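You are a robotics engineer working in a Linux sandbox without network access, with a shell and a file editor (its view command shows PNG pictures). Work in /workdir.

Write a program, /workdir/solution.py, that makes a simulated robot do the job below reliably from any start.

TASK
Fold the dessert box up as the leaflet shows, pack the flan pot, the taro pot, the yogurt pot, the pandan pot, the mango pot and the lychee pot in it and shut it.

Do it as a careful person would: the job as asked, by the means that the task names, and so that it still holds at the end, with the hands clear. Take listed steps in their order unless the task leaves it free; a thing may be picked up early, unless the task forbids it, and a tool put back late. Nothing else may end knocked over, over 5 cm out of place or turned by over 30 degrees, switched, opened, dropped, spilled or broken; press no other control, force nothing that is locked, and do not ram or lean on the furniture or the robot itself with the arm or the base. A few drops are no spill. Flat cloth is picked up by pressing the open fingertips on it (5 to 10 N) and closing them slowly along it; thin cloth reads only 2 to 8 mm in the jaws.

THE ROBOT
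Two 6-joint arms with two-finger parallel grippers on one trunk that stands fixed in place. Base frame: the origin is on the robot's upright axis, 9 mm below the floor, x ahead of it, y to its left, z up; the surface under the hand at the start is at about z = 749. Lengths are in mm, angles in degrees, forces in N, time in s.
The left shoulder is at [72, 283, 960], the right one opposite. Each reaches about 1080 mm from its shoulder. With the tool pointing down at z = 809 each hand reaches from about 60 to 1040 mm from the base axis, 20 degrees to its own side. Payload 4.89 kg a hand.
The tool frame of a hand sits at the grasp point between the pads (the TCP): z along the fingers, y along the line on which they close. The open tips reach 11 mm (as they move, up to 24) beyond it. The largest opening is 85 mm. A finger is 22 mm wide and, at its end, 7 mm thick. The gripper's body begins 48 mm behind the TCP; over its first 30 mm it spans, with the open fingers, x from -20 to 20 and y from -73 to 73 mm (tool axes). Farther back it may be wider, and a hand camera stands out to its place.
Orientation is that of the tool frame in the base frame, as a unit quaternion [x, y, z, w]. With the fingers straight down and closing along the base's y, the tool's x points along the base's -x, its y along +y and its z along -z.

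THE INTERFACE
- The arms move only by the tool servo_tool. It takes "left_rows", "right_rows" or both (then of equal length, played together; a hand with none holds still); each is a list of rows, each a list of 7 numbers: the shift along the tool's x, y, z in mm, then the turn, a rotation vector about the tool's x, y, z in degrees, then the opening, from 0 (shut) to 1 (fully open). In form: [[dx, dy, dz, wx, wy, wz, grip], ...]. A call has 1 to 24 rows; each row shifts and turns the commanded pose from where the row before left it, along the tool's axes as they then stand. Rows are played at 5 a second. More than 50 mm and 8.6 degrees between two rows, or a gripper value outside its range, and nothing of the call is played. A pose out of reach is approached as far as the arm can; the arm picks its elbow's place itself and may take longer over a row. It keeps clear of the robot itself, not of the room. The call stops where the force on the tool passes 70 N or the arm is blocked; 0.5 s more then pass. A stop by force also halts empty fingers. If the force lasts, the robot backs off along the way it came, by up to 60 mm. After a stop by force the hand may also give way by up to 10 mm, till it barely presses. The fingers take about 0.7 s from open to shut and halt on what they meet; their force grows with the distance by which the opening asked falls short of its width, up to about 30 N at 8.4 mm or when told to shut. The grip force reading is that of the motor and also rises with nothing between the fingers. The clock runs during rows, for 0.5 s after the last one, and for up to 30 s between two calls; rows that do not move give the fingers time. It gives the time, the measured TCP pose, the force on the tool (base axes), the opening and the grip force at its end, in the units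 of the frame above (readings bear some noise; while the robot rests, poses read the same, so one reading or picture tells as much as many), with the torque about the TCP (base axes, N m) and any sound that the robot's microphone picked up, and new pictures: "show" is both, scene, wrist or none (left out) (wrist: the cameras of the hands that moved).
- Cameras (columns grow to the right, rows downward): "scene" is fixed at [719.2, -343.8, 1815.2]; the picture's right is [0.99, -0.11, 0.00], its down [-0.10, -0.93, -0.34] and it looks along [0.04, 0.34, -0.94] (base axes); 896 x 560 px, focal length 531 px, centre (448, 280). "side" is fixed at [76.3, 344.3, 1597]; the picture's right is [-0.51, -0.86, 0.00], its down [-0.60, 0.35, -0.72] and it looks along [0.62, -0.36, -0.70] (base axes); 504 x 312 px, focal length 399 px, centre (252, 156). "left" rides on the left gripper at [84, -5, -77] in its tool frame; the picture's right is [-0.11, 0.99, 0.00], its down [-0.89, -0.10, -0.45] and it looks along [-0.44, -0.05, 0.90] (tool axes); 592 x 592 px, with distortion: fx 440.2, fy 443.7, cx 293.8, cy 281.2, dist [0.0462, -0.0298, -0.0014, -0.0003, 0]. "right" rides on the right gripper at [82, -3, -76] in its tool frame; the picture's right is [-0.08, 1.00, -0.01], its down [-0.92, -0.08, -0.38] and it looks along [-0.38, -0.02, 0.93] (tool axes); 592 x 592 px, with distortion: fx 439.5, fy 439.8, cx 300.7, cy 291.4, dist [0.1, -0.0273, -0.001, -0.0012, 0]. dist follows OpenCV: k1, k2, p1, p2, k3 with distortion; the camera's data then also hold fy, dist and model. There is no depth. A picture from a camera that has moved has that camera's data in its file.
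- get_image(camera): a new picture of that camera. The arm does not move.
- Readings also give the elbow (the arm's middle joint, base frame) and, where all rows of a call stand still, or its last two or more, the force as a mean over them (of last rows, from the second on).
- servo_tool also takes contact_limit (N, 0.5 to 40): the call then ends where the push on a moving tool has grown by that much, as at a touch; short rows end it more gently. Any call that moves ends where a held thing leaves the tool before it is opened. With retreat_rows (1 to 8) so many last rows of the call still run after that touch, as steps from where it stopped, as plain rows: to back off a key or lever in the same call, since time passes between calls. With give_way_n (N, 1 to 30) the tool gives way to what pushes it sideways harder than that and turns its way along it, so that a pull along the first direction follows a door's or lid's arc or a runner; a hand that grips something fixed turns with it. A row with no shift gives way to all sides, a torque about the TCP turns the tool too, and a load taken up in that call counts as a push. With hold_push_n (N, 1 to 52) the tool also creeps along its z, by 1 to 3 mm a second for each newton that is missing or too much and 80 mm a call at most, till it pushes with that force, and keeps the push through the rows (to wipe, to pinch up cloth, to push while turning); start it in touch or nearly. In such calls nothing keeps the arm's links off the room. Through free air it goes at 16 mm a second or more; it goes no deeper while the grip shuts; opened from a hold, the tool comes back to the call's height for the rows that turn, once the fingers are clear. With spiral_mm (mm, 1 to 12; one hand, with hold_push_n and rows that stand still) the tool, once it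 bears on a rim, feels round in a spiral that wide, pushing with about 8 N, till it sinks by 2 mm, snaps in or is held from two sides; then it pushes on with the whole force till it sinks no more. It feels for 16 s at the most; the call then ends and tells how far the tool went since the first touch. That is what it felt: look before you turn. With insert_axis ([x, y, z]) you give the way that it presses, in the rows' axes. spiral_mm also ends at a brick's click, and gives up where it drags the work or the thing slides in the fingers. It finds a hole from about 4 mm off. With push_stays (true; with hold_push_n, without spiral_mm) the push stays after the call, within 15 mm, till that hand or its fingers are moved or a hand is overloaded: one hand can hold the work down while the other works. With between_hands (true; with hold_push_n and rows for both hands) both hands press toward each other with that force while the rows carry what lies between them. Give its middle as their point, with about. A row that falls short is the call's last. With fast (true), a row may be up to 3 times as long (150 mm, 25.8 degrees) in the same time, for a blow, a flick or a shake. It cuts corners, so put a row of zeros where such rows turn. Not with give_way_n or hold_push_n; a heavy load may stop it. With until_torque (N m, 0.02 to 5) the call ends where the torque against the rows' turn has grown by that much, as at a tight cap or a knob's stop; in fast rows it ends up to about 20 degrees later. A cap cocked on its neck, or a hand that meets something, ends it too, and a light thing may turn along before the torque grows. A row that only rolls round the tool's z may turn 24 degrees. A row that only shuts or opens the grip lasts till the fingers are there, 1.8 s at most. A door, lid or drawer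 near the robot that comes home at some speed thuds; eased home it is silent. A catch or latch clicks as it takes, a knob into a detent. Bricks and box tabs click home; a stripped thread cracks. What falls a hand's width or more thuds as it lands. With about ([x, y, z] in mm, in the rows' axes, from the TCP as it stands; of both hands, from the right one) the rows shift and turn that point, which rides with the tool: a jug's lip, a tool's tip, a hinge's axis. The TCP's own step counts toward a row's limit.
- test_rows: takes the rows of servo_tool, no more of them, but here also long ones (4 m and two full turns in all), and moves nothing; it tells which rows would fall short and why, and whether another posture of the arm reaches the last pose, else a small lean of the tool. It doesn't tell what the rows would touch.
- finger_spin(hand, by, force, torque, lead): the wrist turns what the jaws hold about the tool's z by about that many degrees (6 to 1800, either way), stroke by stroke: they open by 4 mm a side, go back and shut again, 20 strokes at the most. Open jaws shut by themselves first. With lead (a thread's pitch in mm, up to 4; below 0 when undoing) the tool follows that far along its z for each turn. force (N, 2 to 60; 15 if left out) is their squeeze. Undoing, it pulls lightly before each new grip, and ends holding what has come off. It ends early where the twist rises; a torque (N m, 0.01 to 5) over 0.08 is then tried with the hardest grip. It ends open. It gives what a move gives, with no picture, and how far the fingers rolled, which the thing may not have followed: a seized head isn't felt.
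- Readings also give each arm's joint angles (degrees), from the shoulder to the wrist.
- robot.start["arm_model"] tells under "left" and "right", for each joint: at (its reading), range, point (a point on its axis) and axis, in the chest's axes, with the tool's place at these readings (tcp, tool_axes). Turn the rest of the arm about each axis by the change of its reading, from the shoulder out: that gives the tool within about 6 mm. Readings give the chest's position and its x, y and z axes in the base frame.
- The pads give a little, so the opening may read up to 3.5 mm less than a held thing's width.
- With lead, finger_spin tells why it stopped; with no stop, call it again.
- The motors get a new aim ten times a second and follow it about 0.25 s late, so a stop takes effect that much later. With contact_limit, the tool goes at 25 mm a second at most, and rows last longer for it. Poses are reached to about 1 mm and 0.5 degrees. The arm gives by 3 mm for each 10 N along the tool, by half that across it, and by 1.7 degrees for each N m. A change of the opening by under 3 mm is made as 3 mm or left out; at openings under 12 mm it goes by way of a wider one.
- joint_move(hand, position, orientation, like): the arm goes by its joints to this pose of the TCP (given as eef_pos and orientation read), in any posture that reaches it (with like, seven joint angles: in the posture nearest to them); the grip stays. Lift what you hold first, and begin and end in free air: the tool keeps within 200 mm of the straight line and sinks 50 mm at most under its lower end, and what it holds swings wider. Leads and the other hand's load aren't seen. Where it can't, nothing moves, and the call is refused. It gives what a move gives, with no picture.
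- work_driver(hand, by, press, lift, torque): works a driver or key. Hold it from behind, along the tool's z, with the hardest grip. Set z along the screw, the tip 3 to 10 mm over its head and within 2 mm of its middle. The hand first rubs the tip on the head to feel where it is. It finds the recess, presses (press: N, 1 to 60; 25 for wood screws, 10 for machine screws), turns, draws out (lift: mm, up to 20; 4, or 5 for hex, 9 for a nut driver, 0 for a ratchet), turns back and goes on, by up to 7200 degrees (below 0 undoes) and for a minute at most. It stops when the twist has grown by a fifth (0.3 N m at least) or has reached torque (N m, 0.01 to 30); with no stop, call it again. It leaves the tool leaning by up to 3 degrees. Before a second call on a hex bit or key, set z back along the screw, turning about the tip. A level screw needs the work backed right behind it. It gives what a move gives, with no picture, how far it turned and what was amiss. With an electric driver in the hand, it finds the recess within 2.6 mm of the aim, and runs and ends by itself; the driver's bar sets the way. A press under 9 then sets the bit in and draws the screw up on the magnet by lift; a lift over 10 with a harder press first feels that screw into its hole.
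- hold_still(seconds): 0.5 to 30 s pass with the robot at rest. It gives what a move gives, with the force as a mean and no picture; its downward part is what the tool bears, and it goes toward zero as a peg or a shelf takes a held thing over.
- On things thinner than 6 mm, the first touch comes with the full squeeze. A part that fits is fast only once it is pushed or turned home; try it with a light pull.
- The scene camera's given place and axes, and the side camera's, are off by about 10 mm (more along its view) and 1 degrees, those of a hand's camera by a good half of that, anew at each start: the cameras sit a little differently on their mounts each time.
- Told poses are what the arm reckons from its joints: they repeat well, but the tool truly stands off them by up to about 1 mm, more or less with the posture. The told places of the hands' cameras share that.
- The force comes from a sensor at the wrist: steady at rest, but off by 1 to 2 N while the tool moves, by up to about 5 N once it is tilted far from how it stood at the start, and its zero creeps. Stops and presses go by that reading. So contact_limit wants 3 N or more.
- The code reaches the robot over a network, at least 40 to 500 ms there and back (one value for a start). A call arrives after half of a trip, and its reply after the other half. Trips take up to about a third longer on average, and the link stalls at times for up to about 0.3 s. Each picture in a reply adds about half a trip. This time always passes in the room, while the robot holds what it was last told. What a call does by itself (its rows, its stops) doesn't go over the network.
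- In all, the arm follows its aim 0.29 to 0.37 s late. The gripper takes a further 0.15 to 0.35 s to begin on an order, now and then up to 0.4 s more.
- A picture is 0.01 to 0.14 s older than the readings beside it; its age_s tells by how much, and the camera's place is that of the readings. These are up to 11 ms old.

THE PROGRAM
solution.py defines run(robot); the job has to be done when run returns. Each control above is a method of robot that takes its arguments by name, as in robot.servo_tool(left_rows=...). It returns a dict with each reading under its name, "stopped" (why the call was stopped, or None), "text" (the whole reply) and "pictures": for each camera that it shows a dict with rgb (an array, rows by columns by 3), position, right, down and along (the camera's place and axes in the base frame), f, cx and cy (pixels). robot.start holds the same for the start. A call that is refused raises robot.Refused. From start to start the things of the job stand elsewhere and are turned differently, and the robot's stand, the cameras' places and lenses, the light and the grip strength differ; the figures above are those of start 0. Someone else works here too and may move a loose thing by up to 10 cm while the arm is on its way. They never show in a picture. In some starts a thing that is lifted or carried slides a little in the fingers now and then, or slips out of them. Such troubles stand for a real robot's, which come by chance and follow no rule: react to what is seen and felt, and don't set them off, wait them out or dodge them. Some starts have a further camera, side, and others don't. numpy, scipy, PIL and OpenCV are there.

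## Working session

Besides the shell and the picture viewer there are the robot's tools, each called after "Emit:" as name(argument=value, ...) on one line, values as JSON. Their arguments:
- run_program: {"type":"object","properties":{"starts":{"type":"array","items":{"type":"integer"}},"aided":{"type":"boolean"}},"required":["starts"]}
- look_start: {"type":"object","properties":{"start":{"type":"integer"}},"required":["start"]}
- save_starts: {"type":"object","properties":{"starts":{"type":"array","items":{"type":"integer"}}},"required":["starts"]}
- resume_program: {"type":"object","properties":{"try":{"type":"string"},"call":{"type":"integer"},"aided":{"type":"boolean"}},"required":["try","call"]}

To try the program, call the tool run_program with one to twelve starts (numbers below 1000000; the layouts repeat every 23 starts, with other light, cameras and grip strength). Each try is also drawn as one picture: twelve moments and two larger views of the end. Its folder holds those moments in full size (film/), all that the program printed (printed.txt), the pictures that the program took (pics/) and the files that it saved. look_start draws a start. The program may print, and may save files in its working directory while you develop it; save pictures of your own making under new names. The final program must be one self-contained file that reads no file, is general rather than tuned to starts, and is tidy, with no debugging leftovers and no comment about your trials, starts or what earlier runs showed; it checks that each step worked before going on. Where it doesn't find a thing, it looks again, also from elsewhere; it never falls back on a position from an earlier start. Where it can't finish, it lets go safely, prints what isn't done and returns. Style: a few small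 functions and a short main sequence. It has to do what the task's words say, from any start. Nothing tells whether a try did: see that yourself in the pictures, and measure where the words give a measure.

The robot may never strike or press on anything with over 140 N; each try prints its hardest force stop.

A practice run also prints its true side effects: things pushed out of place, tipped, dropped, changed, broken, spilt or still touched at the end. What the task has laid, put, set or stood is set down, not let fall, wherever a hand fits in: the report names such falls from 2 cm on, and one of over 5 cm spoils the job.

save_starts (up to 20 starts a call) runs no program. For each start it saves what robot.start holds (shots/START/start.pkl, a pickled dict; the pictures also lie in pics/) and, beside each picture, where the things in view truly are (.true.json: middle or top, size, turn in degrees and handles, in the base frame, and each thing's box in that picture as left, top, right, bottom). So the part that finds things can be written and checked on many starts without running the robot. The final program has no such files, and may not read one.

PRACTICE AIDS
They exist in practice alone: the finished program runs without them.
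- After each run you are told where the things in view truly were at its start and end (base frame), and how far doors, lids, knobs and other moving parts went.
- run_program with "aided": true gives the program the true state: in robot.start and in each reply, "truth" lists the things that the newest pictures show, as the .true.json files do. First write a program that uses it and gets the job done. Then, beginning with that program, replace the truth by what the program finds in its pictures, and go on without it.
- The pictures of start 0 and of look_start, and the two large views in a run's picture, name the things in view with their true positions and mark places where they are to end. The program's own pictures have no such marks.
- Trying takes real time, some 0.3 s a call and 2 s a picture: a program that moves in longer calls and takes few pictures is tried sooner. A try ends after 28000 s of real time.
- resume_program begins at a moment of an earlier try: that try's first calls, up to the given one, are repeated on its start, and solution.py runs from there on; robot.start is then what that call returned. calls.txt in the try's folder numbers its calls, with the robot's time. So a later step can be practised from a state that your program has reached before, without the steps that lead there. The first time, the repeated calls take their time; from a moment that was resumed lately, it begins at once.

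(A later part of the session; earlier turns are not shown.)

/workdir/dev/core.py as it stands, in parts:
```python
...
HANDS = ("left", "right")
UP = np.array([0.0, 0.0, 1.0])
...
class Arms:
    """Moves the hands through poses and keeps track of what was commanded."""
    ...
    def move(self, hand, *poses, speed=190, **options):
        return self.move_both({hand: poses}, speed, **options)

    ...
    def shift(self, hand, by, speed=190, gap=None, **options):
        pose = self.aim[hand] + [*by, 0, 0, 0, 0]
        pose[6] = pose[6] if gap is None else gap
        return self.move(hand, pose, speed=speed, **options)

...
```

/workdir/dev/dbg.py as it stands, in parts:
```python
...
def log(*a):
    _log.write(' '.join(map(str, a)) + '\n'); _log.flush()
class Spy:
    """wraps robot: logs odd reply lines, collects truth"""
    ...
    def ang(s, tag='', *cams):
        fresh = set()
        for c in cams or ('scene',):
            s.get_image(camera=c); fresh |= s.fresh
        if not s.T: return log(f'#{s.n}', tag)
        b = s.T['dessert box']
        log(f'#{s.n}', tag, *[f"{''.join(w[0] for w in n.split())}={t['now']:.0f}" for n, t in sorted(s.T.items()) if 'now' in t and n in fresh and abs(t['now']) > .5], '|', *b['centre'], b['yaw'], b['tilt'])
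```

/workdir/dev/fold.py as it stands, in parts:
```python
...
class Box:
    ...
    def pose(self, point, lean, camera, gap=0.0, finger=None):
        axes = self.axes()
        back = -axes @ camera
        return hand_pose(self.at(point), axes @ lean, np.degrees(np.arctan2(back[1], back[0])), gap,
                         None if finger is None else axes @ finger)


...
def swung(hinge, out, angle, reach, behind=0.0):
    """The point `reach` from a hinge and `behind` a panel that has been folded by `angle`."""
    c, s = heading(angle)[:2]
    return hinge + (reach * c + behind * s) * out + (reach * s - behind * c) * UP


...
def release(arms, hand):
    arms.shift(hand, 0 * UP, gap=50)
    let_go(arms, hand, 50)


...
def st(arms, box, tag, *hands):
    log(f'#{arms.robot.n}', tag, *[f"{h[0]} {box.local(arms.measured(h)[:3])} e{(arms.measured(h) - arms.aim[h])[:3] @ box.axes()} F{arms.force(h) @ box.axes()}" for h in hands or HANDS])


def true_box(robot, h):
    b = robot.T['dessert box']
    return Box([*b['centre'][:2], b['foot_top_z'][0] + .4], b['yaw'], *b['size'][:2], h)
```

```bash
cd /workdir && cat dev/core.py dev/dbg.py
```

```text
import cv2
import numpy as np
from scipy.optimize import least_squares
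from scipy.spatial.transform import Rotation

HANDS = ("left", "right")
UP = np.array([0.0, 0.0, 1.0])
FULL_GAP = 85.0


class Trouble(Exception):
    """A step that could not be done."""


def unit(v):
    v = np.asarray(v, float)
    return v / max(np.linalg.norm(v), 1e-9)


def heading(deg):
    return np.array([np.cos(np.radians(deg)), np.sin(np.radians(deg)), 0.0])


def turn(rotvec_deg):
    return Rotation.from_rotvec(rotvec_deg, degrees=True).as_matrix()


def tool_axes(lean, roll):
    """Fingers down, rolled about the vertical, the wrist then leant toward `lean` (degrees)."""
    return turn([-lean[1], lean[0], 0]) @ turn([0, 0, roll]) @ np.diag([-1.0, 1.0, -1.0])


def finger_length(gap):
    """How far the fingertips reach beyond the TCP at this opening."""
    return np.sqrt(57.0 ** 2 - (gap / 2 - 5.6) ** 2) - 32.4


def hand_pose(tip, lean=(0, 0), roll=0.0, gap=0.0, finger=None):
    """[x, y, z, lean x, lean y, roll, gap] of the point midway between the fingertips.

    With `finger` (a direction), `tip` is the pad edge of the finger on that side."""
    tip = np.array(tip, float)
    if finger is not None:
        across = tool_axes(lean, roll)[:, 1]
        tip -= np.sign(across @ finger) * across * gap / 2
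    return np.array([*tip, lean[0], lean[1], roll, gap])


def tcp_of(pose):
    axes = tool_axes(pose[3:5], pose[5])
    return pose[:3] - finger_length(pose[6]) * axes[:, 2], axes


class Arms:
    """Moves the hands through poses and keeps track of what was commanded."""

    def __init__(self, robot):
        self.robot, self.reply = robot, robot.start
        self.aim = {h: self.measured(h, min(FULL_GAP, self.gap(h))) for h in HANDS}

    def gap(self, hand):
        return self.reply[hand + "_finger_gap"]

    def force(self, hand):
        return np.array(self.reply[hand + "_contact_force"])

    def measured(self, hand, gap=None):
        gap = self.aim[hand][6] if gap is None else gap
        axes = Rotation.from_quat(self.reply[hand + "_orientation"]).as_matrix()
        lean = -unit(axes[:2, 2]) * np.degrees(np.arccos(min(1.0, -axes[2, 2])))
        rolled = turn([lean[1], -lean[0], 0]) @ -axes[:, 0]
        tip = self.reply[hand + "_eef_pos"] + finger_length(gap) * axes[:, 2]
        return hand_pose(tip, lean, np.degrees(np.arctan2(rolled[1], rolled[0])), gap)

    def steps(self, hand, poses, speed):
        path = [self.aim[hand]]
        for pose in poses:
            start, change = path[-1], pose - path[-1]
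            count = max(np.linalg.norm(change[:3]) * 5 / speed, np.linalg.norm(change[3:6]) / 6.5, 1)
            path += [start + change * k for k in np.linspace(0, 1, int(np.ceil(count)) + 1)[1:]]
        return path

    def move(self, hand, *poses, speed=190, **options):
        return self.move_both({hand: poses}, speed, **options)

    def move_both(self, ways, speed=190, **options):
        """Plays the poses at `speed` mm/s. True if they were played to the end."""
        paths = {h: self.steps(h, poses, speed) for h, poses in ways.items()}
        count = max(map(len, paths.values()))
        paths = {h: p + p[-1:] * (count - len(p)) for h, p in paths.items()}
        for first in range(0, count - 1, 24):
            parts = {h: p[first:first + 25] for h, p in paths.items()}
            rows = {h + "_rows": [row_between(a, b) for a, b in zip(p, p[1:])] for h, p in parts.items()}
            self.reply = self.robot.servo_tool(show="none", **rows, **options)
            short = self.reply["stopped"] or "out of reach" in self.reply["text"]
            for h, part in parts.items():
                self.aim[h] = self.measured(h, part[-1][6]) if short else part[-1]
            if self.reply["stopped"]:
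                self.aim = {h: self.measured(h) for h in HANDS}
                return False
        return not short

    def shift(self, hand, by, speed=190, gap=None, **options):
        pose = self.aim[hand] + [*by, 0, 0, 0, 0]
        pose[6] = pose[6] if gap is None else gap
        return self.move(hand, pose, speed=speed, **options)

    def travel(self, hand, pose, height, careful=0.0):
        """Up to `height`, across and down to the pose, feeling its way over the last `careful` mm."""
        rise, over, near = self.aim[hand].copy(), pose.copy(), pose.copy()
        near[2] += careful
        rise[2], over[2] = max(rise[2], height), max(near[2], height)
        done = self.move(hand, rise, over, near)
        if not done or careful and not self.move(hand, pose, speed=25, contact_limit=8):
            raise Trouble(f"the {hand} hand did not get to its place")

    def wait(self, seconds):
        self.reply = self.robot.hold_still(seconds=seconds)


def row_between(a, b):
    (from_at, from_axes), (to_at, to_axes) = tcp_of(a), tcp_of(b)
    spin = Rotation.from_matrix(from_axes.T @ to_axes).as_rotvec(degrees=True)
    return [float(x) for x in (*(from_axes.T @ (to_at - from_at)), *spin, np.clip(b[6] / FULL_GAP, 0, 1))]

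np.set_printoptions(precision=1, suppress=True, linewidth=200)
_log = open('log.txt', 'w')
def log(*a):
    _log.write(' '.join(map(str, a)) + '\n'); _log.flush()
class Spy:
    """wraps robot: logs odd reply lines, collects truth"""
    def __init__(s, robot):
        s.r = robot; s.start = robot.start; s.Refused = robot.Refused; s.T = {}; s.n = 0; s.fresh = set(); s.note(robot.start)
    def note(s, r):
        tr = r.get('truth') or []
        if isinstance(tr, dict): tr = tr['things']
        for t in tr: s.T[t['name'].replace('dessert box ', '')] = t
        s.fresh = {t['name'].replace('dessert box ', '') for t in tr}
    def __getattr__(s, name):
        def call(**kw):
            r = getattr(s.r, name)(**kw); s.n += 1; s.note(r)
            if name != 'get_image':
                for l in r['text'].split('\n'):
                    if l and not l.startswith(('t:', 'left_', 'right_', 'chest', 'left joints', 'right joints', 'hardest', 'stops so')) and 'by as much as was asked' not in l: log(f'   >>#{s.n}', l[:260])
            return r
        return call
    def ang(s, tag='', *cams):
        fresh = set()
        for c in cams or ('scene',):
            s.get_image(camera=c); fresh |= s.fresh
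        if not s.T: return log(f'#{s.n}', tag)
        b = s.T['dessert box']
        log(f'#{s.n}', tag, *[f"{''.join(w[0] for w in n.split())}={t['now']:.0f}" for n, t in sorted(s.T.items()) if 'now' in t and n in fresh and abs(t['now']) > .5], '|', *b['centre'], b['yaw'], b['tilt'])
```

```bash
cd /workdir && cat dev/fold.py dev/e7.py dev/e8.py dev/last.sh dev/mont.py dev/vis.py; ls runs; ls runs/022*
```

```text
U, V = np.array([1.0, 0, 0]), np.array([0, 1.0, 0])


class Box:
    """The box's own frame: u across it, v toward the lid, z up from the table."""

    def __init__(self, origin, yaw, width, depth, height):
        self.origin, self.yaw = np.array(origin, float), yaw
        self.w, self.d, self.h = width / 2, depth / 2, height

    def moved(self, origin, yaw):
        return Box([*origin[:2], self.origin[2]], yaw, 2 * self.w, 2 * self.d, self.h)

    def placed(self, point, at, yaw):
        """The box turned to `yaw`, with its `point` lying on `at`."""
        return self.moved(at - self.moved([0, 0], yaw).at(point), yaw)

    def axes(self):
        return np.column_stack([heading(self.yaw), heading(self.yaw + 90), UP])

    def at(self, point):
        return self.origin + np.asarray(point, float) @ self.axes().T

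    def local(self, point):
        return (np.asarray(point, float) - self.origin) @ self.axes()

    def facing(self, direction):
        return max((U, -U, V, -V), key=lambda axis: self.axes() @ axis @ direction)

    def side(self, hand):
        """The axis of the box that points most toward this hand's own side."""
        return self.facing(V if hand == "left" else -V)

    def near(self):
        """The axis of the box that points most toward the robot."""
        return self.facing(-U)

    def pose(self, point, lean, camera, gap=0.0, finger=None):
        axes = self.axes()
        back = -axes @ camera
        return hand_pose(self.at(point), axes @ lean, np.degrees(np.arctan2(back[1], back[0])), gap,
                         None if finger is None else axes @ finger)


def wrapped(deg):
    return (deg + 180) % 360 - 180


def swung(hinge, out, angle, reach, behind=0.0):
    """The point `reach` from a hinge and `behind` a panel that has been folded by `angle`."""
    c, s = heading(angle)[:2]
    return hinge + (reach * c + behind * s) * out + (reach * s - behind * c) * UP


def between(box, goal, pivot, spin):
    """Poses of the box on its way to the goal, turning by `spin` about its point `pivot`."""
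    return [box.placed(pivot, (1 - k) * box.at(pivot) + k * goal.at(pivot), box.yaw + k * spin)
            for k in np.linspace(0, 1, 3 + int(abs(spin) / 6))]


def aside(arms, box, hand):
    arms.travel(hand, box.pose(230 * box.side(hand) + 130 * UP, 0 * U, box.near(), arms.aim[hand][6]), box.origin[2] + 100)


def let_go(arms, hand, by=30):
    top = arms.aim[hand] + [0, 0, by, 0, 0, 0, 0]
    if not arms.move(hand, top, speed=60):
        arms.move(hand, top)


def drag(arms, box, hand, goal):
    arms.travel(hand, hand_pose(box.at(20 * UP)), box.origin[2] + 85)
    arms.shift(hand, -22 * UP, speed=30); st(arms, box, 'press', hand)
    arms.shift(hand, goal.origin - box.origin, speed=80)
    st(arms, goal, 'dragged', hand)
    let_go(arms, hand)


def grip(arms, box, hand, point, camera):
    arms.travel(hand, box.pose(point, 0 * U, camera, 60), box.origin[2] + 100, 42)
    arms.shift(hand, 0 * UP, gap=0); st(arms, box, f'grip {arms.gap(hand)}', hand)


def release(arms, hand):
    arms.shift(hand, 0 * UP, gap=50)
    let_go(arms, hand, 50)


def carry(arms, box, hand, goal, spin, pivot=55 * V):
    start = arms.aim[hand]
    point = box.local(start[:3])
    arms.move(hand, *[hand_pose(b.at(point), roll=start[5] + b.yaw - box.yaw) for b in between(box, goal, pivot, spin)], speed=90)
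    st(arms, goal, 'carried', hand); log('want', goal.origin, goal.yaw)


def hold(arms, box, hand, point, lean=10, gap=40):
    side = box.side(hand)
    arms.travel(hand, box.pose(point + 75 * UP, lean * side, side, gap), box.origin[2] + 85)
    arms.shift(hand, -58 * UP, speed=70)
    arms.shift(hand, -28 * UP, speed=35)
    st(arms, box, 'hold', hand)


def lay_over(arms, box, hand, hinge, out, length, camera, angle, seconds):
    hinge = hinge + 1.5 * UP
    def at(fold, reach):
        lean = np.interp(fold, [10, 70], [40, 10 if length < 70 else 25])
        gap = np.interp(fold, [50, 130, 160], [60, 30, 20])
        return box.pose(swung(hinge, out, fold, reach, 1.5), lean * out, camera, gap, out)
    def arc(first, last):
        return [at(a, length - 12) for a in np.linspace(first, last, 2 + int(abs(last - first) / 9))]
    def reached():
        pose = arms.measured(hand)
        pad = box.local(2 * pose[:3] - hand_pose(pose[:3], pose[3:5], *pose[5:], box.axes() @ out)[:3]) - hinge
        return np.degrees(np.arctan2(pad[2], pad @ out)) % 360
    below = -np.degrees(16 / length)
    arms.travel(hand, at(0, length + 12) + [0, 0, 25, 0, 0, 0, 0], box.origin[2] + 100)
    arms.move(hand, at(below, length + 12), *arc(below, angle + 3), speed=max(55, length / 2))
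    for _ in range(5):
        st(arms, box, f'sweep {reached():.0f}', hand); arms.robot.ang('folded', hand)
        if reached() > angle - 2 or np.linalg.norm(arms.force(hand)) > 35:
            break
        arms.shift(hand, -min(6, angle - reached() + 2) * UP, speed=20)
    arms.wait(seconds)
    arms.move(hand, *arc(angle, angle * 0.5), speed=80); arms.robot.ang('released', hand)


def fold_ear(arms, box, hand, end):
    side = box.side(hand)
    hinge = side * box.w + (box.d - 3.5) * end
    def at(inside, beyond, gap=0, z=box.h - 32, lean=3):
        return box.pose(hinge - inside * side + beyond * end + z * UP, lean * side, box.near(), gap, -side)
    low = [at(*p, 0, 9, 15) for p in ((-72, 26), (-55, 44), (-30, 54), (0, 54), (18, 44))]
    arms.travel(hand, low[0], box.origin[2] + 85, 50)
    arms.move(hand, *low, speed=60); st(arms, box, 'low', hand); arms.robot.ang('low', hand)
    arms.move(hand, at(28, 28), at(30, 19), at(30, 19, 54), speed=60)
    arms.move(hand, at(27, 0, 52), at(24, -22, 50), at(15, -24, 17), speed=50)
    st(arms, box, 'ear', hand)
    arms.move(hand, at(24, -22, 50), at(27, 0, 52), at(27, 22, 52), speed=70)
    arms.robot.ang('released', hand)


def roll_front(arms, box, hand):
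    side = box.side(hand)
    foot = 40 * side - box.d * V + 1.5 * UP
    top = foot + (box.h - 0.7) * UP
    def at(point, lean, gap=70):
        return box.pose(point, -lean * V, side, gap, V)
    arms.travel(hand, at(swung(foot, -V, 22, 2 * box.h + 35), 45), box.origin[2] + 130)
    up = [at(swung(foot, -V, a, box.h + 38, 4), 45) for a in np.linspace(30, 90, 7)]
    arms.move(hand, *up, speed=70); st(arms, box, 'up', hand); arms.robot.ang('up', hand)
    for a in (120, 150, 180):
        arms.move(hand, *[at(swung(top, -V, b, 38, 4), 45 - (b - 90) / 4.5) for b in (a - 15, a)], speed=40); st(arms, box, 'over', hand); arms.robot.ang('over', hand)
    for a in (180, 200, 220, 240, 258):
        tip, lean = swung(top + 7 * V, -V, a, 32, 1.5), (270 - a) / 4
        gap = (tip[1] + box.d + 2) / np.cos(np.radians(lean))
        arms.move(hand, at(tip, lean, gap), speed=20); st(arms, box, f'down {a} {gap:.0f} {arms.gap(hand)}', hand); arms.robot.ang('down', hand)
        if arms.force(hand)[2] > 25: return
    arms.move(hand, box.pose(top + 3.5 * V - 32 * UP, 0 * V, side, 14), speed=20); arms.robot.ang('14', hand)
    arms.shift(hand, 0 * UP, gap=0); st(arms, box, f'pinch {arms.gap(hand)}', hand); arms.robot.ang('pinch', hand)


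def st(arms, box, tag, *hands):
    log(f'#{arms.robot.n}', tag, *[f"{h[0]} {box.local(arms.measured(h)[:3])} e{(arms.measured(h) - arms.aim[h])[:3] @ box.axes()} F{arms.force(h) @ box.axes()}" for h in hands or HANDS])


def true_box(robot, h):
    b = robot.T['dessert box']
    return Box([*b['centre'][:2], b['foot_top_z'][0] + .4], b['yaw'], *b['size'][:2], h)


def run(robot):
    robot = Spy(robot); arms = Arms(robot)
    H = 58
    box = true_box(robot, H); F, L = HANDS
    drag(arms, box, F, box.moved([700, 86], box.yaw))
    robot.ang('dragged'); box = true_box(robot, H)
    aside(arms, box, F)
    near = box.near()
    hold(arms, box, L, 50 * V - 25 * near, 20)
    lay_over(arms, box, F, box.w * near - 45 * V, near, box.h, -V, 157, 4)
    let_go(arms, L); aside(arms, box, L)
    grip(arms, box, F, box.w * near + (box.h - 32) * UP, -V)
    goal = box.moved([657, 34], -81)
    carry(arms, box, F, goal, wrapped(goal.yaw - box.yaw))
    release(arms, F); aside(arms, goal, F)
    robot.ang('carried'); box = true_box(robot, H)
    side = box.side(F)
    hold(arms, box, L, 8 * V - 35 * side)
    lay_over(arms, box, F, box.w * side - (box.d - 17) * V, side, box.h, -V, 157, 4)
    fold_ear(arms, box, F, -V); fold_ear(arms, box, F, V)
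    let_go(arms, L); aside(arms, box, L)
    hold(arms, box, F, 8 * V + 35 * side)
    fold_ear(arms, box, L, V); fold_ear(arms, box, L, -V)
    let_go(arms, F); aside(arms, box, F); hold(arms, box, L, 62 * V - 14 * box.side(L), 17)
    robot.ang('tray', 'scene'); box = true_box(robot, H)
    lay_over(arms, box, F, 40 * box.side(F) - box.d * V, -V, 2 * box.h + 5, box.side(F), 90, 1)
    roll_front(arms, box, F)
    robot.ang('end', 'scene')


def run(robot):
    robot = Spy(robot); arms = Arms(robot)
    H = 58
    robot.ang('start'); box = true_box(robot, H); F, L = HANDS
    near = box.near(); arms.aim[L][2] -= 16.3
    lay_over(arms, box, F, box.w * near - 45 * V, near, box.h, -V, 157, 4)
    let_go(arms, L); aside(arms, box, L)
    grip(arms, box, F, box.w * near + (box.h - 32) * UP, -V)
    goal = box.moved([657, 34], -81)
    carry(arms, box, F, goal, wrapped(goal.yaw - box.yaw))
    release(arms, F); aside(arms, goal, F)
    robot.ang('carried'); box = true_box(robot, H)
    side = box.side(F)
    hold(arms, box, L, 8 * V - 35 * side)
    lay_over(arms, box, F, box.w * side - (box.d - 17) * V, side, box.h, -V, 157, 4)
    fold_ear(arms, box, F, -V); fold_ear(arms, box, F, V)
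    let_go(arms, L); aside(arms, box, L)
    hold(arms, box, F, 8 * V + 35 * side)
    fold_ear(arms, box, L, V); fold_ear(arms, box, L, -V)
    let_go(arms, F); aside(arms, box, F); hold(arms, box, L, 62 * V - 14 * box.side(L), 17)
    robot.ang('tray', 'scene'); box = true_box(robot, H)
    lay_over(arms, box, F, 40 * box.side(F) - box.d * V, -V, 2 * box.h + 5, box.side(F), 90, 1)
    roll_front(arms, box, F)
    robot.ang('end', 'scene')
#!/bin/bash
cd /workdir; n=$(ls runs | tail -1 | cut -c1-3); date +%T
for d in runs/${n}_*; do echo "== $d"; cat $d/log.txt; tail -5 $d/printed.txt; done
import sys, cv2, numpy as np, os
# mont.py out cols width files...
out, cols, w = sys.argv[1], int(sys.argv[2]), int(sys.argv[3])
ims=[]
for f in sys.argv[4:]:
    crop=None
    if ':' in f: f,c=f.split(':'); crop=list(map(int,c.split(',')))
    im=cv2.imread(f)
    if crop: im=im[crop[1]:crop[3],crop[0]:crop[2]]
    s=w/im.shape[1]
    im=cv2.resize(im,None,fx=s,fy=s,interpolation=cv2.INTER_AREA if s<1 else cv2.INTER_CUBIC)
    im=cv2.resize(im,(w,im.shape[0]))
    cv2.putText(im,os.path.basename(f)[:-4],(3,14),0,0.5,(0,0,255),1)
    ims.append(im)
rows=[]
for i in range(0,len(ims),cols):
    r=ims[i:i+cols]; h=max(x.shape[0] for x in r)
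    r=[np.pad(x,((0,h-x.shape[0]),(0,0),(0,0))) for x in r]+[np.zeros((h,w,3),np.uint8)]*(cols-len(r))
    rows.append(np.hstack(r))
cv2.imwrite(out,np.vstack(rows))
import cv2, json, numpy as np
def load(f):
    c=json.load(open(f[:-4]+'.json')); c['rgb']=cv2.imread(f)[:,:,::-1].copy(); return c
def project(c,P):
    d=np.asarray(P,float)-c['position']
    z=d@np.asarray(c['along']); x=d@np.asarray(c['right'])/z; y=d@np.asarray(c['down'])/z
    if 'dist' in c:
        k1,k2,p1,p2,k3=c['dist']; r2=x*x+y*y; s=1+k1*r2+k2*r2*r2+k3*r2**3
        x,y=np.where(r2<1.2,x*s+2*p1*x*y+p2*(r2+2*x*x),9),y*s+p1*(r2+2*y*y)+2*p2*x*y
    return np.stack([c['f']*x+c['cx'],c.get('fy',c['f'])*y+c['cy']],-1)
def ortho(c,o,yaw,xr,yr,z,s):
    a=np.radians(yaw); X,Y=np.meshgrid(np.arange(*xr,1/s),np.arange(*yr,1/s),indexing='ij')
    P=np.stack([o[0]+np.cos(a)*X-np.sin(a)*Y,o[1]+np.sin(a)*X+np.cos(a)*Y,X*0+z],-1)
    uv=project(c,P).astype(np.float32)
    return cv2.remap(c['rgb'],uv[...,0],uv[...,1],cv2.INTER_CUBIC)
003_start0
004_start0
005_start0
006_start0
007_start0
008_start0
009_start0
009_start23
010_start0
011_start0
012_start5
013_start5
014_start5
015_start5
016_start5
017_start5
018_start5
019_start5
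020_start5
021_start5
022_start5
calls.txt
film
film.png
log.txt
pics
printed.txt
solution.py
```

```bash
cd /workdir && tail -45 runs/022_start5/log.txt; tail -42 runs/022_start5/calls.txt | cut -c1-200; ls runs/022_start5/pics | tail -30
```

```text
#36 low lfe=38 ls=92 rbe=-40 rs=90 | 660.0 33.0 749.0 -81.0 0
#38 ear l [-91.4 -44.4  26.1] e[0.6 1.1 0.5] F[-2.1 -1.4 -1.9]
#40 released lfe=84 ls=85 rbe=-40 rfe=-40 rs=90 | 660.0 33.0 749.0 -81.0 0
#43 low l [-80.4 115.3   9.4] e[0.1 1.8 0.4] F[-1.3 -0.3 -0.5]
#44 low lbe=40 ls=88 rbe=-40 rs=90 | 660.0 33.0 749.0 -81.0 0
#46 ear l [-91.9  47.3  27.3] e[0.1 1.8 1.7] F[-2.3 -0.3  1.2]
#48 released lbe=85 ls=85 rbe=-40 rfe=-40 rs=90 | 661.0 33.0 749.0 -81.0 0
   >>#49 stopped in row 3 (right hand): the held thing left the tool; the commanded pose is now the measured one
#54 hold l [-35.2   8.8   4. ] e[-0.2  0.8 15. ] F[-3.7 -4.1 30.2]
#57 low r [ 80.8 113.5   9.2] e[ 0.3 -0.   0.2] F[0.6 0.7 0.5]
#58 low lbe=85 lfe=84 ls=85 rbe=37 rs=91 | 660.0 33.0 749.0 -81.0 0
#60 ear r [92.2 45.5 25.6] e[0.2 0.  0.1] F[-0.1  0.2  0. ]
#62 released lbe=85 lfe=84 ls=85 rbe=85 rs=83 | 661.0 33.0 749.0 -81.0 0
#65 low r [  80.1 -113.8    9.3] e[-0.4 -0.3  0.3] F[ 0.9 -0.5 -0.1]
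#66 low lbe=85 lfe=84 ls=85 rfe=38 | 661.0 33.0 749.0 -81.0 0
#68 ear r [ 92.6 -45.7  25.3] e[ 0.7 -0.2 -0.3] F[ 0.8 -0.7 -1.7]
#70 released lbe=85 lfe=84 ls=85 rfe=81 rs=85 | 661.0 33.0 749.0 -81.0 0
   >>#71 stopped in row 3 (left hand): the held thing left the tool; the commanded pose is now the measured one
#76 hold r [-14.5  62.7   5. ] e[-0.5  0.7 16. ] F[ 1.5 -6.3 30.7]
#77 tray lbe=85 lfe=84 ls=85 rbe=85 rfe=81 rs=85 | 661.0 33.0 749.0 -81.0 0
#80 sweep 92 l [-40.  -49.4 119.9] e[-0.  -0.5  0.2] F[ 0.9 -1.7  0.4]
#81 folded fw=85 iw=7 lbe=85 lfe=89 ls=84 rbe=85 wt=8 | 661.0 33.0 749.0 -81.0 0
#84 released fw=45 iw=2 lbe=85 lfe=84 ls=84 rbe=85 wt=2 | 661.0 33.0 749.0 -81.0 0
#86 up l [ -40.  -101.7   72.9] e[0.  0.1 0.2] F[ 0.5 -2.1 -1. ]
#87 up fw=88 iw=3 lbe=85 lfe=89 ls=84 rbe=85 wt=4 | 662.0 33.0 749.0 -81.0 0
#88 over l [-40.2 -85.5  73.5] e[-0.2 -0.5  1.5] F[ 0.9 -4.2  2.8]
#89 over fw=91 iw=11 lbe=85 lfe=95 ls=84 rbe=85 wt=13 | 662.0 33.0 749.0 -81.0 0
#90 over l [-40.  -71.9  64.8] e[0.  0.  1.9] F[ 1.4 -2.9  3.4]
#91 over fw=91 iw=13 lbe=85 lfe=101 ls=84 rbe=85 wt=39 | 662.0 33.0 749.0 -81.0 0
#92 over l [-39.9 -66.9  51.8] e[ 0.1 -0.1  3.8] F[ 0.6 -2.   6.7]
#93 over fw=91 iw=24 lbe=85 lfe=101 ls=84 rbe=85 wt=57 | 662.0 34.0 749.0 -81.0 0
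#94 down 180 44 44.5 l [-40.1 -54.6  53.4] e[-0.1 -0.1  1.6] F[ 1.3 -0.9  2.6]
#95 down fw=91 iw=21 lbe=85 lfe=97 ls=86 rbe=85 wt=68 | 662.0 34.0 749.0 -81.0 0
#96 down 200 42 42.2 l [-40.2 -54.9  46.5] e[-0.2  0.4  3.5] F[-0.1 -1.   6.7]
#97 down fw=91 iw=37 lbe=85 lfe=96 ls=86 rbe=85 wt=68 | 662.0 34.0 749.0 -81.0 0
#98 down 220 35 35.7 l [-40.3 -57.2  37.5] e[-0.3  0.6  1.9] F[-0.2  0.5  3.9]
#99 down fw=89 iw=36 lbe=85 lfe=91 ls=89 rbe=85 wt=90 | 662.0 34.0 749.0 -81.0 0
#100 down 240 27 25.8 l [-40.1 -60.9  33.5] e[-0.1  1.   3.4] F[0.2 2.9 5.5]
#101 down fw=89 iw=46 lbe=85 lfe=90 ls=90 rbe=85 wt=97 | 662.0 34.0 749.0 -81.0 0
#102 down 258 17 18.2 l [-40.1 -64.2  31.2] e[-0.1  2.2  3.9] F[0.5 2.7 5.9]
#103 down fw=89 iw=64 lbe=85 lfe=90 ls=90 rbe=85 wt=97 | 662.0 34.0 749.0 -81.0 0
#105 14 fw=89 iw=64 lbe=85 lfe=90 ls=90 rbe=85 wt=96 | 662.0 33.0 749.0 -81.0 0
#106 pinch 18.2 l [-40.  -64.5  31.8] e[-0.  5.  5.] F[-0.4  8.4  7.1]
#107 pinch fw=89 iw=65 lbe=85 lfe=90 ls=90 rbe=85 wt=96 | 662.0 33.0 749.0 -81.0 0
#108 end fw=89 iw=65 lbe=85 lfe=90 ls=90 rbe=85 wt=96 | 662.0 33.0 749.0 -81.0 0
76 163.3 s servo_tool
77 165.3 s servo_tool
78 167.1 s servo_tool
79 167.2 s get_image
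80 168.5 s servo_tool
81 169.4 s servo_tool
82 173.8 s servo_tool
83 179.7 s servo_tool
84 181.5 s servo_tool
85 183.1 s servo_tool
86 183.2 s get_image
87 188.7 s servo_tool
88 194.3 s servo_tool
89 196.3 s servo_tool
90 196.4 s get_image
91 198.1 s hold_still
92 200.2 s servo_tool
93 200.3 s get_image
94 202.6 s servo_tool
95 206.7 s servo_tool
96 206.8 s get_image
97 208.5 s servo_tool
98 208.6 s get_image
99 210.0 s servo_tool
100 210.1 s get_image
101 211.5 s servo_tool
102 211.8 s get_image
103 213.7 s servo_tool
104 213.8 s get_image
105 215.9 s servo_tool
106 216.0 s get_image
107 217.9 s servo_tool
108 218.0 s get_image
109 219.2 s servo_tool
110 219.4 s get_image
111 221.2 s servo_tool
112 221.3 s get_image
113 223.0 s servo_tool
114 223.1 s get_image
115 224.4 s servo_tool
116 224.5 s get_image
117 224.7 s get_image
110_scene.json
110_scene.png
115_left.json
115_left.png
118_left.json
118_left.png
122_left.json
122_left.png
124_left.json
124_left.png
126_left.json
126_left.png
128_left.json
128_left.png
130_left.json
130_left.png
132_left.json
132_left.png
135_left.json
135_left.png
137_left.json
137_left.png
139_left.json
139_left.png
141_left.json
141_left.png
143_left.json
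143_left.png
144_scene.json
144_scene.png
```

View /workdir/runs/022_start5/film.png

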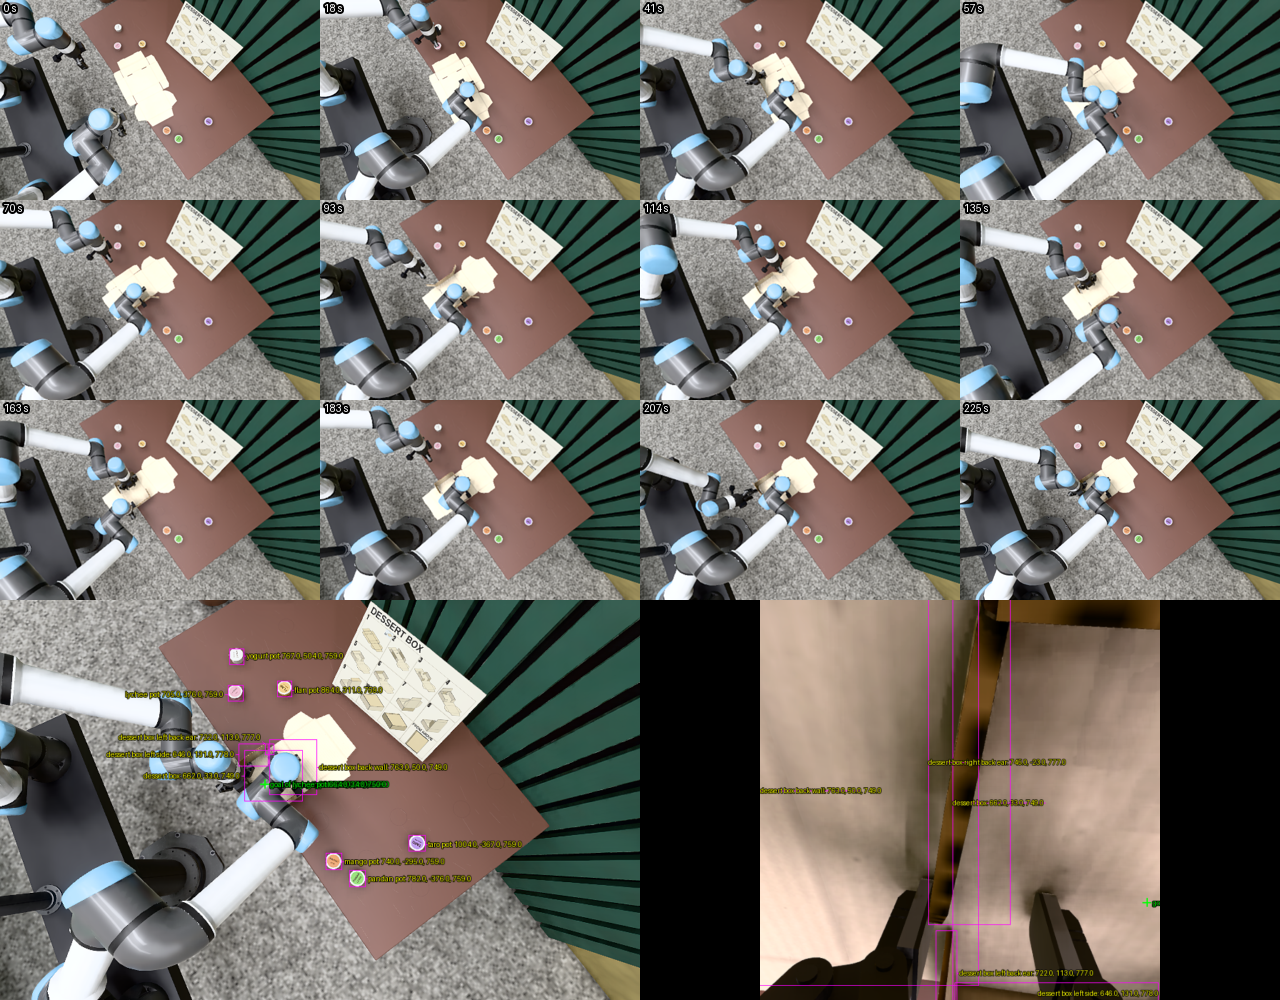

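```bash
cd /workdir && p=runs/022_start5/pics; python3 dev/mont.py tmp/a.png 3 500 $p/137_left.png $p/139_left.png $p/143_left.png; cat $p/143_left.json | head -50; ls runs/022_start5/pics/*true* | tail -3
```

```text
{"position": [579.1, 144.1, 876.9], "right": [0.9744, 0.2185, 0.0543], "down": [0.1665, -0.8617, 0.4792], "along": [0.1514, -0.4579, -0.876], "f": 406.0, "cx": 302.2, "cy": 297.7, "fy": 406.4, "dist": [0.0492, 0.0026, -0.0004, -0.0016, 0], "model": "radial", "age_s": 0.038}ls: cannot access 'runs/022_start5/pics/*true*': No such file or directory
```

View /workdir/tmp/a.png

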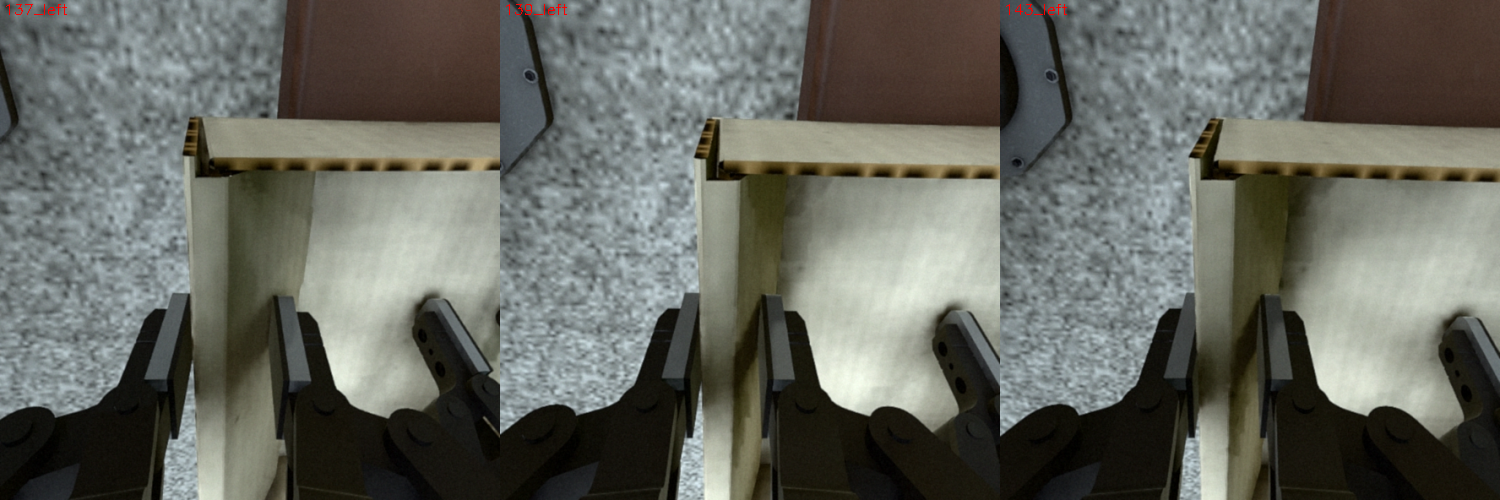

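```bash
cd /workdir && cat > dev/e9.py <<'EOF'


def run(robot):
    robot = Spy(robot); arms = Arms(robot)
    H = 58
    robot.ang('start', 'scene', 'left'); box = true_box(robot, H); F, L = HANDS
    log(*[f"{n}: {t}\n" for n, t in robot.T.items() if n in ('inner wall', 'wall top', 'front wall', 'dessert box')])
    arms.aim[L][2] -= 16.; arms.aim[F][2] -= 1.9
    hand = F
    side = box.side(hand)
    foot = 40 * side - box.d * V + 1.5 * UP
    top = foot + (box.h - 0.7) * UP
    def at(point, lean, gap=70):
        return box.pose(point, -lean * V, side, gap, V)
    for a, r in ((230, 40), (240, 46), (250, 48), (260, 48), (270, 48)):
        tip, lean = swung(top + 7 * V, -V, a, r, 1.5), (270 - a) / 4
        gap = (tip[1] + box.d + 2) / np.cos(np.radians(lean))
        arms.move(hand, at(tip, lean, gap), speed=20); st(arms, box, f'down {a} {gap:.0f} {arms.gap(hand)}', hand); arms.robot.ang('down', hand)
    arms.shift(hand, 0 * UP, gap=0); st(arms, box, f'pinch {arms.gap(hand)}', hand); arms.robot.ang('pinch', hand)
    for k in range(3):
        if arms.gap(hand) < 12: break
        arms.shift(hand, 4 * UP, speed=20); st(arms, box, f'lift {arms.gap(hand)}', hand); arms.robot.ang('lift', hand)
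    release(arms, F)
    robot.ang('end', 'scene', 'left')
    log(*[f"{n}: {t}\n" for n, t in robot.T.items() if n in ('inner wall', 'wall top', 'front wall', 'dessert box')])
EOF
cat dev/core.py dev/dbg.py dev/fold.py dev/e9.py > solution.py
```

```text
(no output)
```

Emit:
resume_program(try="022_start5", call=108, aided=true)

```text
start 5: the program ran to its end; ended at 234 s after 20 calls; force stops 0; side effects: flan box is still touched; flan box back is still touched; picture: runs/023_start5/film.png
truly, at the start (base frame, mm): dessert box middle [745.0, 86.0, 749.0], turned -179.0 degrees; flan pot middle [864.0, 311.0, 759.0], turned 110.0 degrees; dessert box inside top [745.0, 84.0, 750.0], turned -179.0 degrees; taro pot middle [1004.0, -367.0, 759.0], turned 124.0 degrees; yogurt pot middle [767.0, 504.0, 759.0], turned -109.0 degrees; pandan pot middle [782.0, -376.0, 759.0], turned 27.0 degrees; mango pot middle [740.0, -295.0, 759.0], turned -49.0 degrees; lychee pot middle [705.0, 376.0, 759.0], turned 24.0 degrees; dessert box right lid wing middle [631.0, -118.0, 749.0], turned to 0.0 degrees (shut 90.0, open 0.0); dessert box right back ear middle [619.0, -15.0, 749.0], turned to 0.0 degrees (shut 90.0, open 0.0); dessert box right front ear middle [616.0, 184.0, 749.0], turned to -0.0 degrees (shut 90.0, open 0.0); dessert box lid middle [747.0, -113.0, 749.0], turned to -0.0 degrees (shut 90.0, open 0.0); dessert box lid flap middle [748.0, -205.0, 749.0], turned to 0.0 degrees (shut 90.0, open 0.0); dessert box right side middle [617.0, 85.0, 749.0], turned to -0.0 degrees (shut 90.0, open 0.0); dessert box back wall middle [746.0, -16.0, 749.0], turned to -0.0 degrees (shut 90.0, open 0.0); dessert box inner wall middle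 [743.0, 252.0, 749.0], turned to -0.0 degrees (shut 90.0, open 0.0)
truly, at the end (base frame, mm): dessert box middle [662.0, 33.0, 749.0], turned -81.0 degrees; flan pot middle [864.0, 311.0, 759.0], turned 110.0 degrees; dessert box inside top [664.0, 34.0, 750.0], turned -81.0 degrees; taro pot middle [1004.0, -367.0, 759.0], turned 124.0 degrees; yogurt pot middle [767.0, 504.0, 759.0], turned -109.0 degrees; pandan pot middle [782.0, -376.0, 759.0], turned 27.0 degrees; mango pot middle [740.0, -295.0, 759.0], turned -49.0 degrees; lychee pot middle [705.0, 376.0, 759.0], turned 24.0 degrees; dessert box wall top middle [593.0, 22.0, 807.0], turned to 79.6 degrees (shut 90.0, open 0.0); dessert box back wall middle [763.0, 50.0, 749.0], turned to 0.0 degrees (shut 90.0, open 0.0); dessert box left front ear middle [582.0, 90.0, 777.0], turned to 89.6 degrees (shut 90.0, open 0.0); dessert box left back ear middle [722.0, 113.0, 777.0], turned to 85.3 degrees (shut 90.0, open 0.0); dessert box inner wall middle [597.0, 23.0, 779.0], turned to 99.5 degrees (shut 90.0, open 0.0); dessert box front wall middle [590.0, 22.0, 778.0], turned to 89.6 degrees (shut 90.0, open 0.0); dessert box right back ear middle [745.0, -23.0, 777.0], turned to 84.6 degrees (shut 90.0, open 0.0); dessert box left side middle [646.0, 131.0, 778.0], turned to 90.1 degrees (shut 90.0, open 0.0)
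truly, parts that move: dessert box right lid wing turns from 90 (shut) to 0 (open) degrees: 0 at the start, 0 to 0 on the way, 0 at the end; dessert box right back ear turns from 90 (shut) to 0 (open) degrees: 0 at the start, -73.5 to 159.2 on the way, 84.6 at the end; dessert box right front ear turns from 90 (shut) to 0 (open) degrees: -0 at the start, -73.5 to 157.3 on the way, 81.4 at the end; dessert box lid turns from 90 (shut) to 0 (open) degrees: -0 at the start, -0.3 to -0 on the way, 0 at the end; dessert box lid flap turns from 90 (shut) to 0 (open) degrees: 0 at the start, 0 to 0 on the way, 0 at the end; dessert box right side turns from 90 (shut) to 0 (open) degrees: -0 at the start, -0 to 159.6 on the way, 83.6 at the end; dessert box back wall turns from 90 (shut) to 0 (open) degrees: -0 at the start, -1.2 to 0.3 on the way, 0 at the end; dessert box inner wall turns from 90 (shut) to 0 (open) degrees: -0 at the start, -0 to 109 on the way, 99.5 at the end
```

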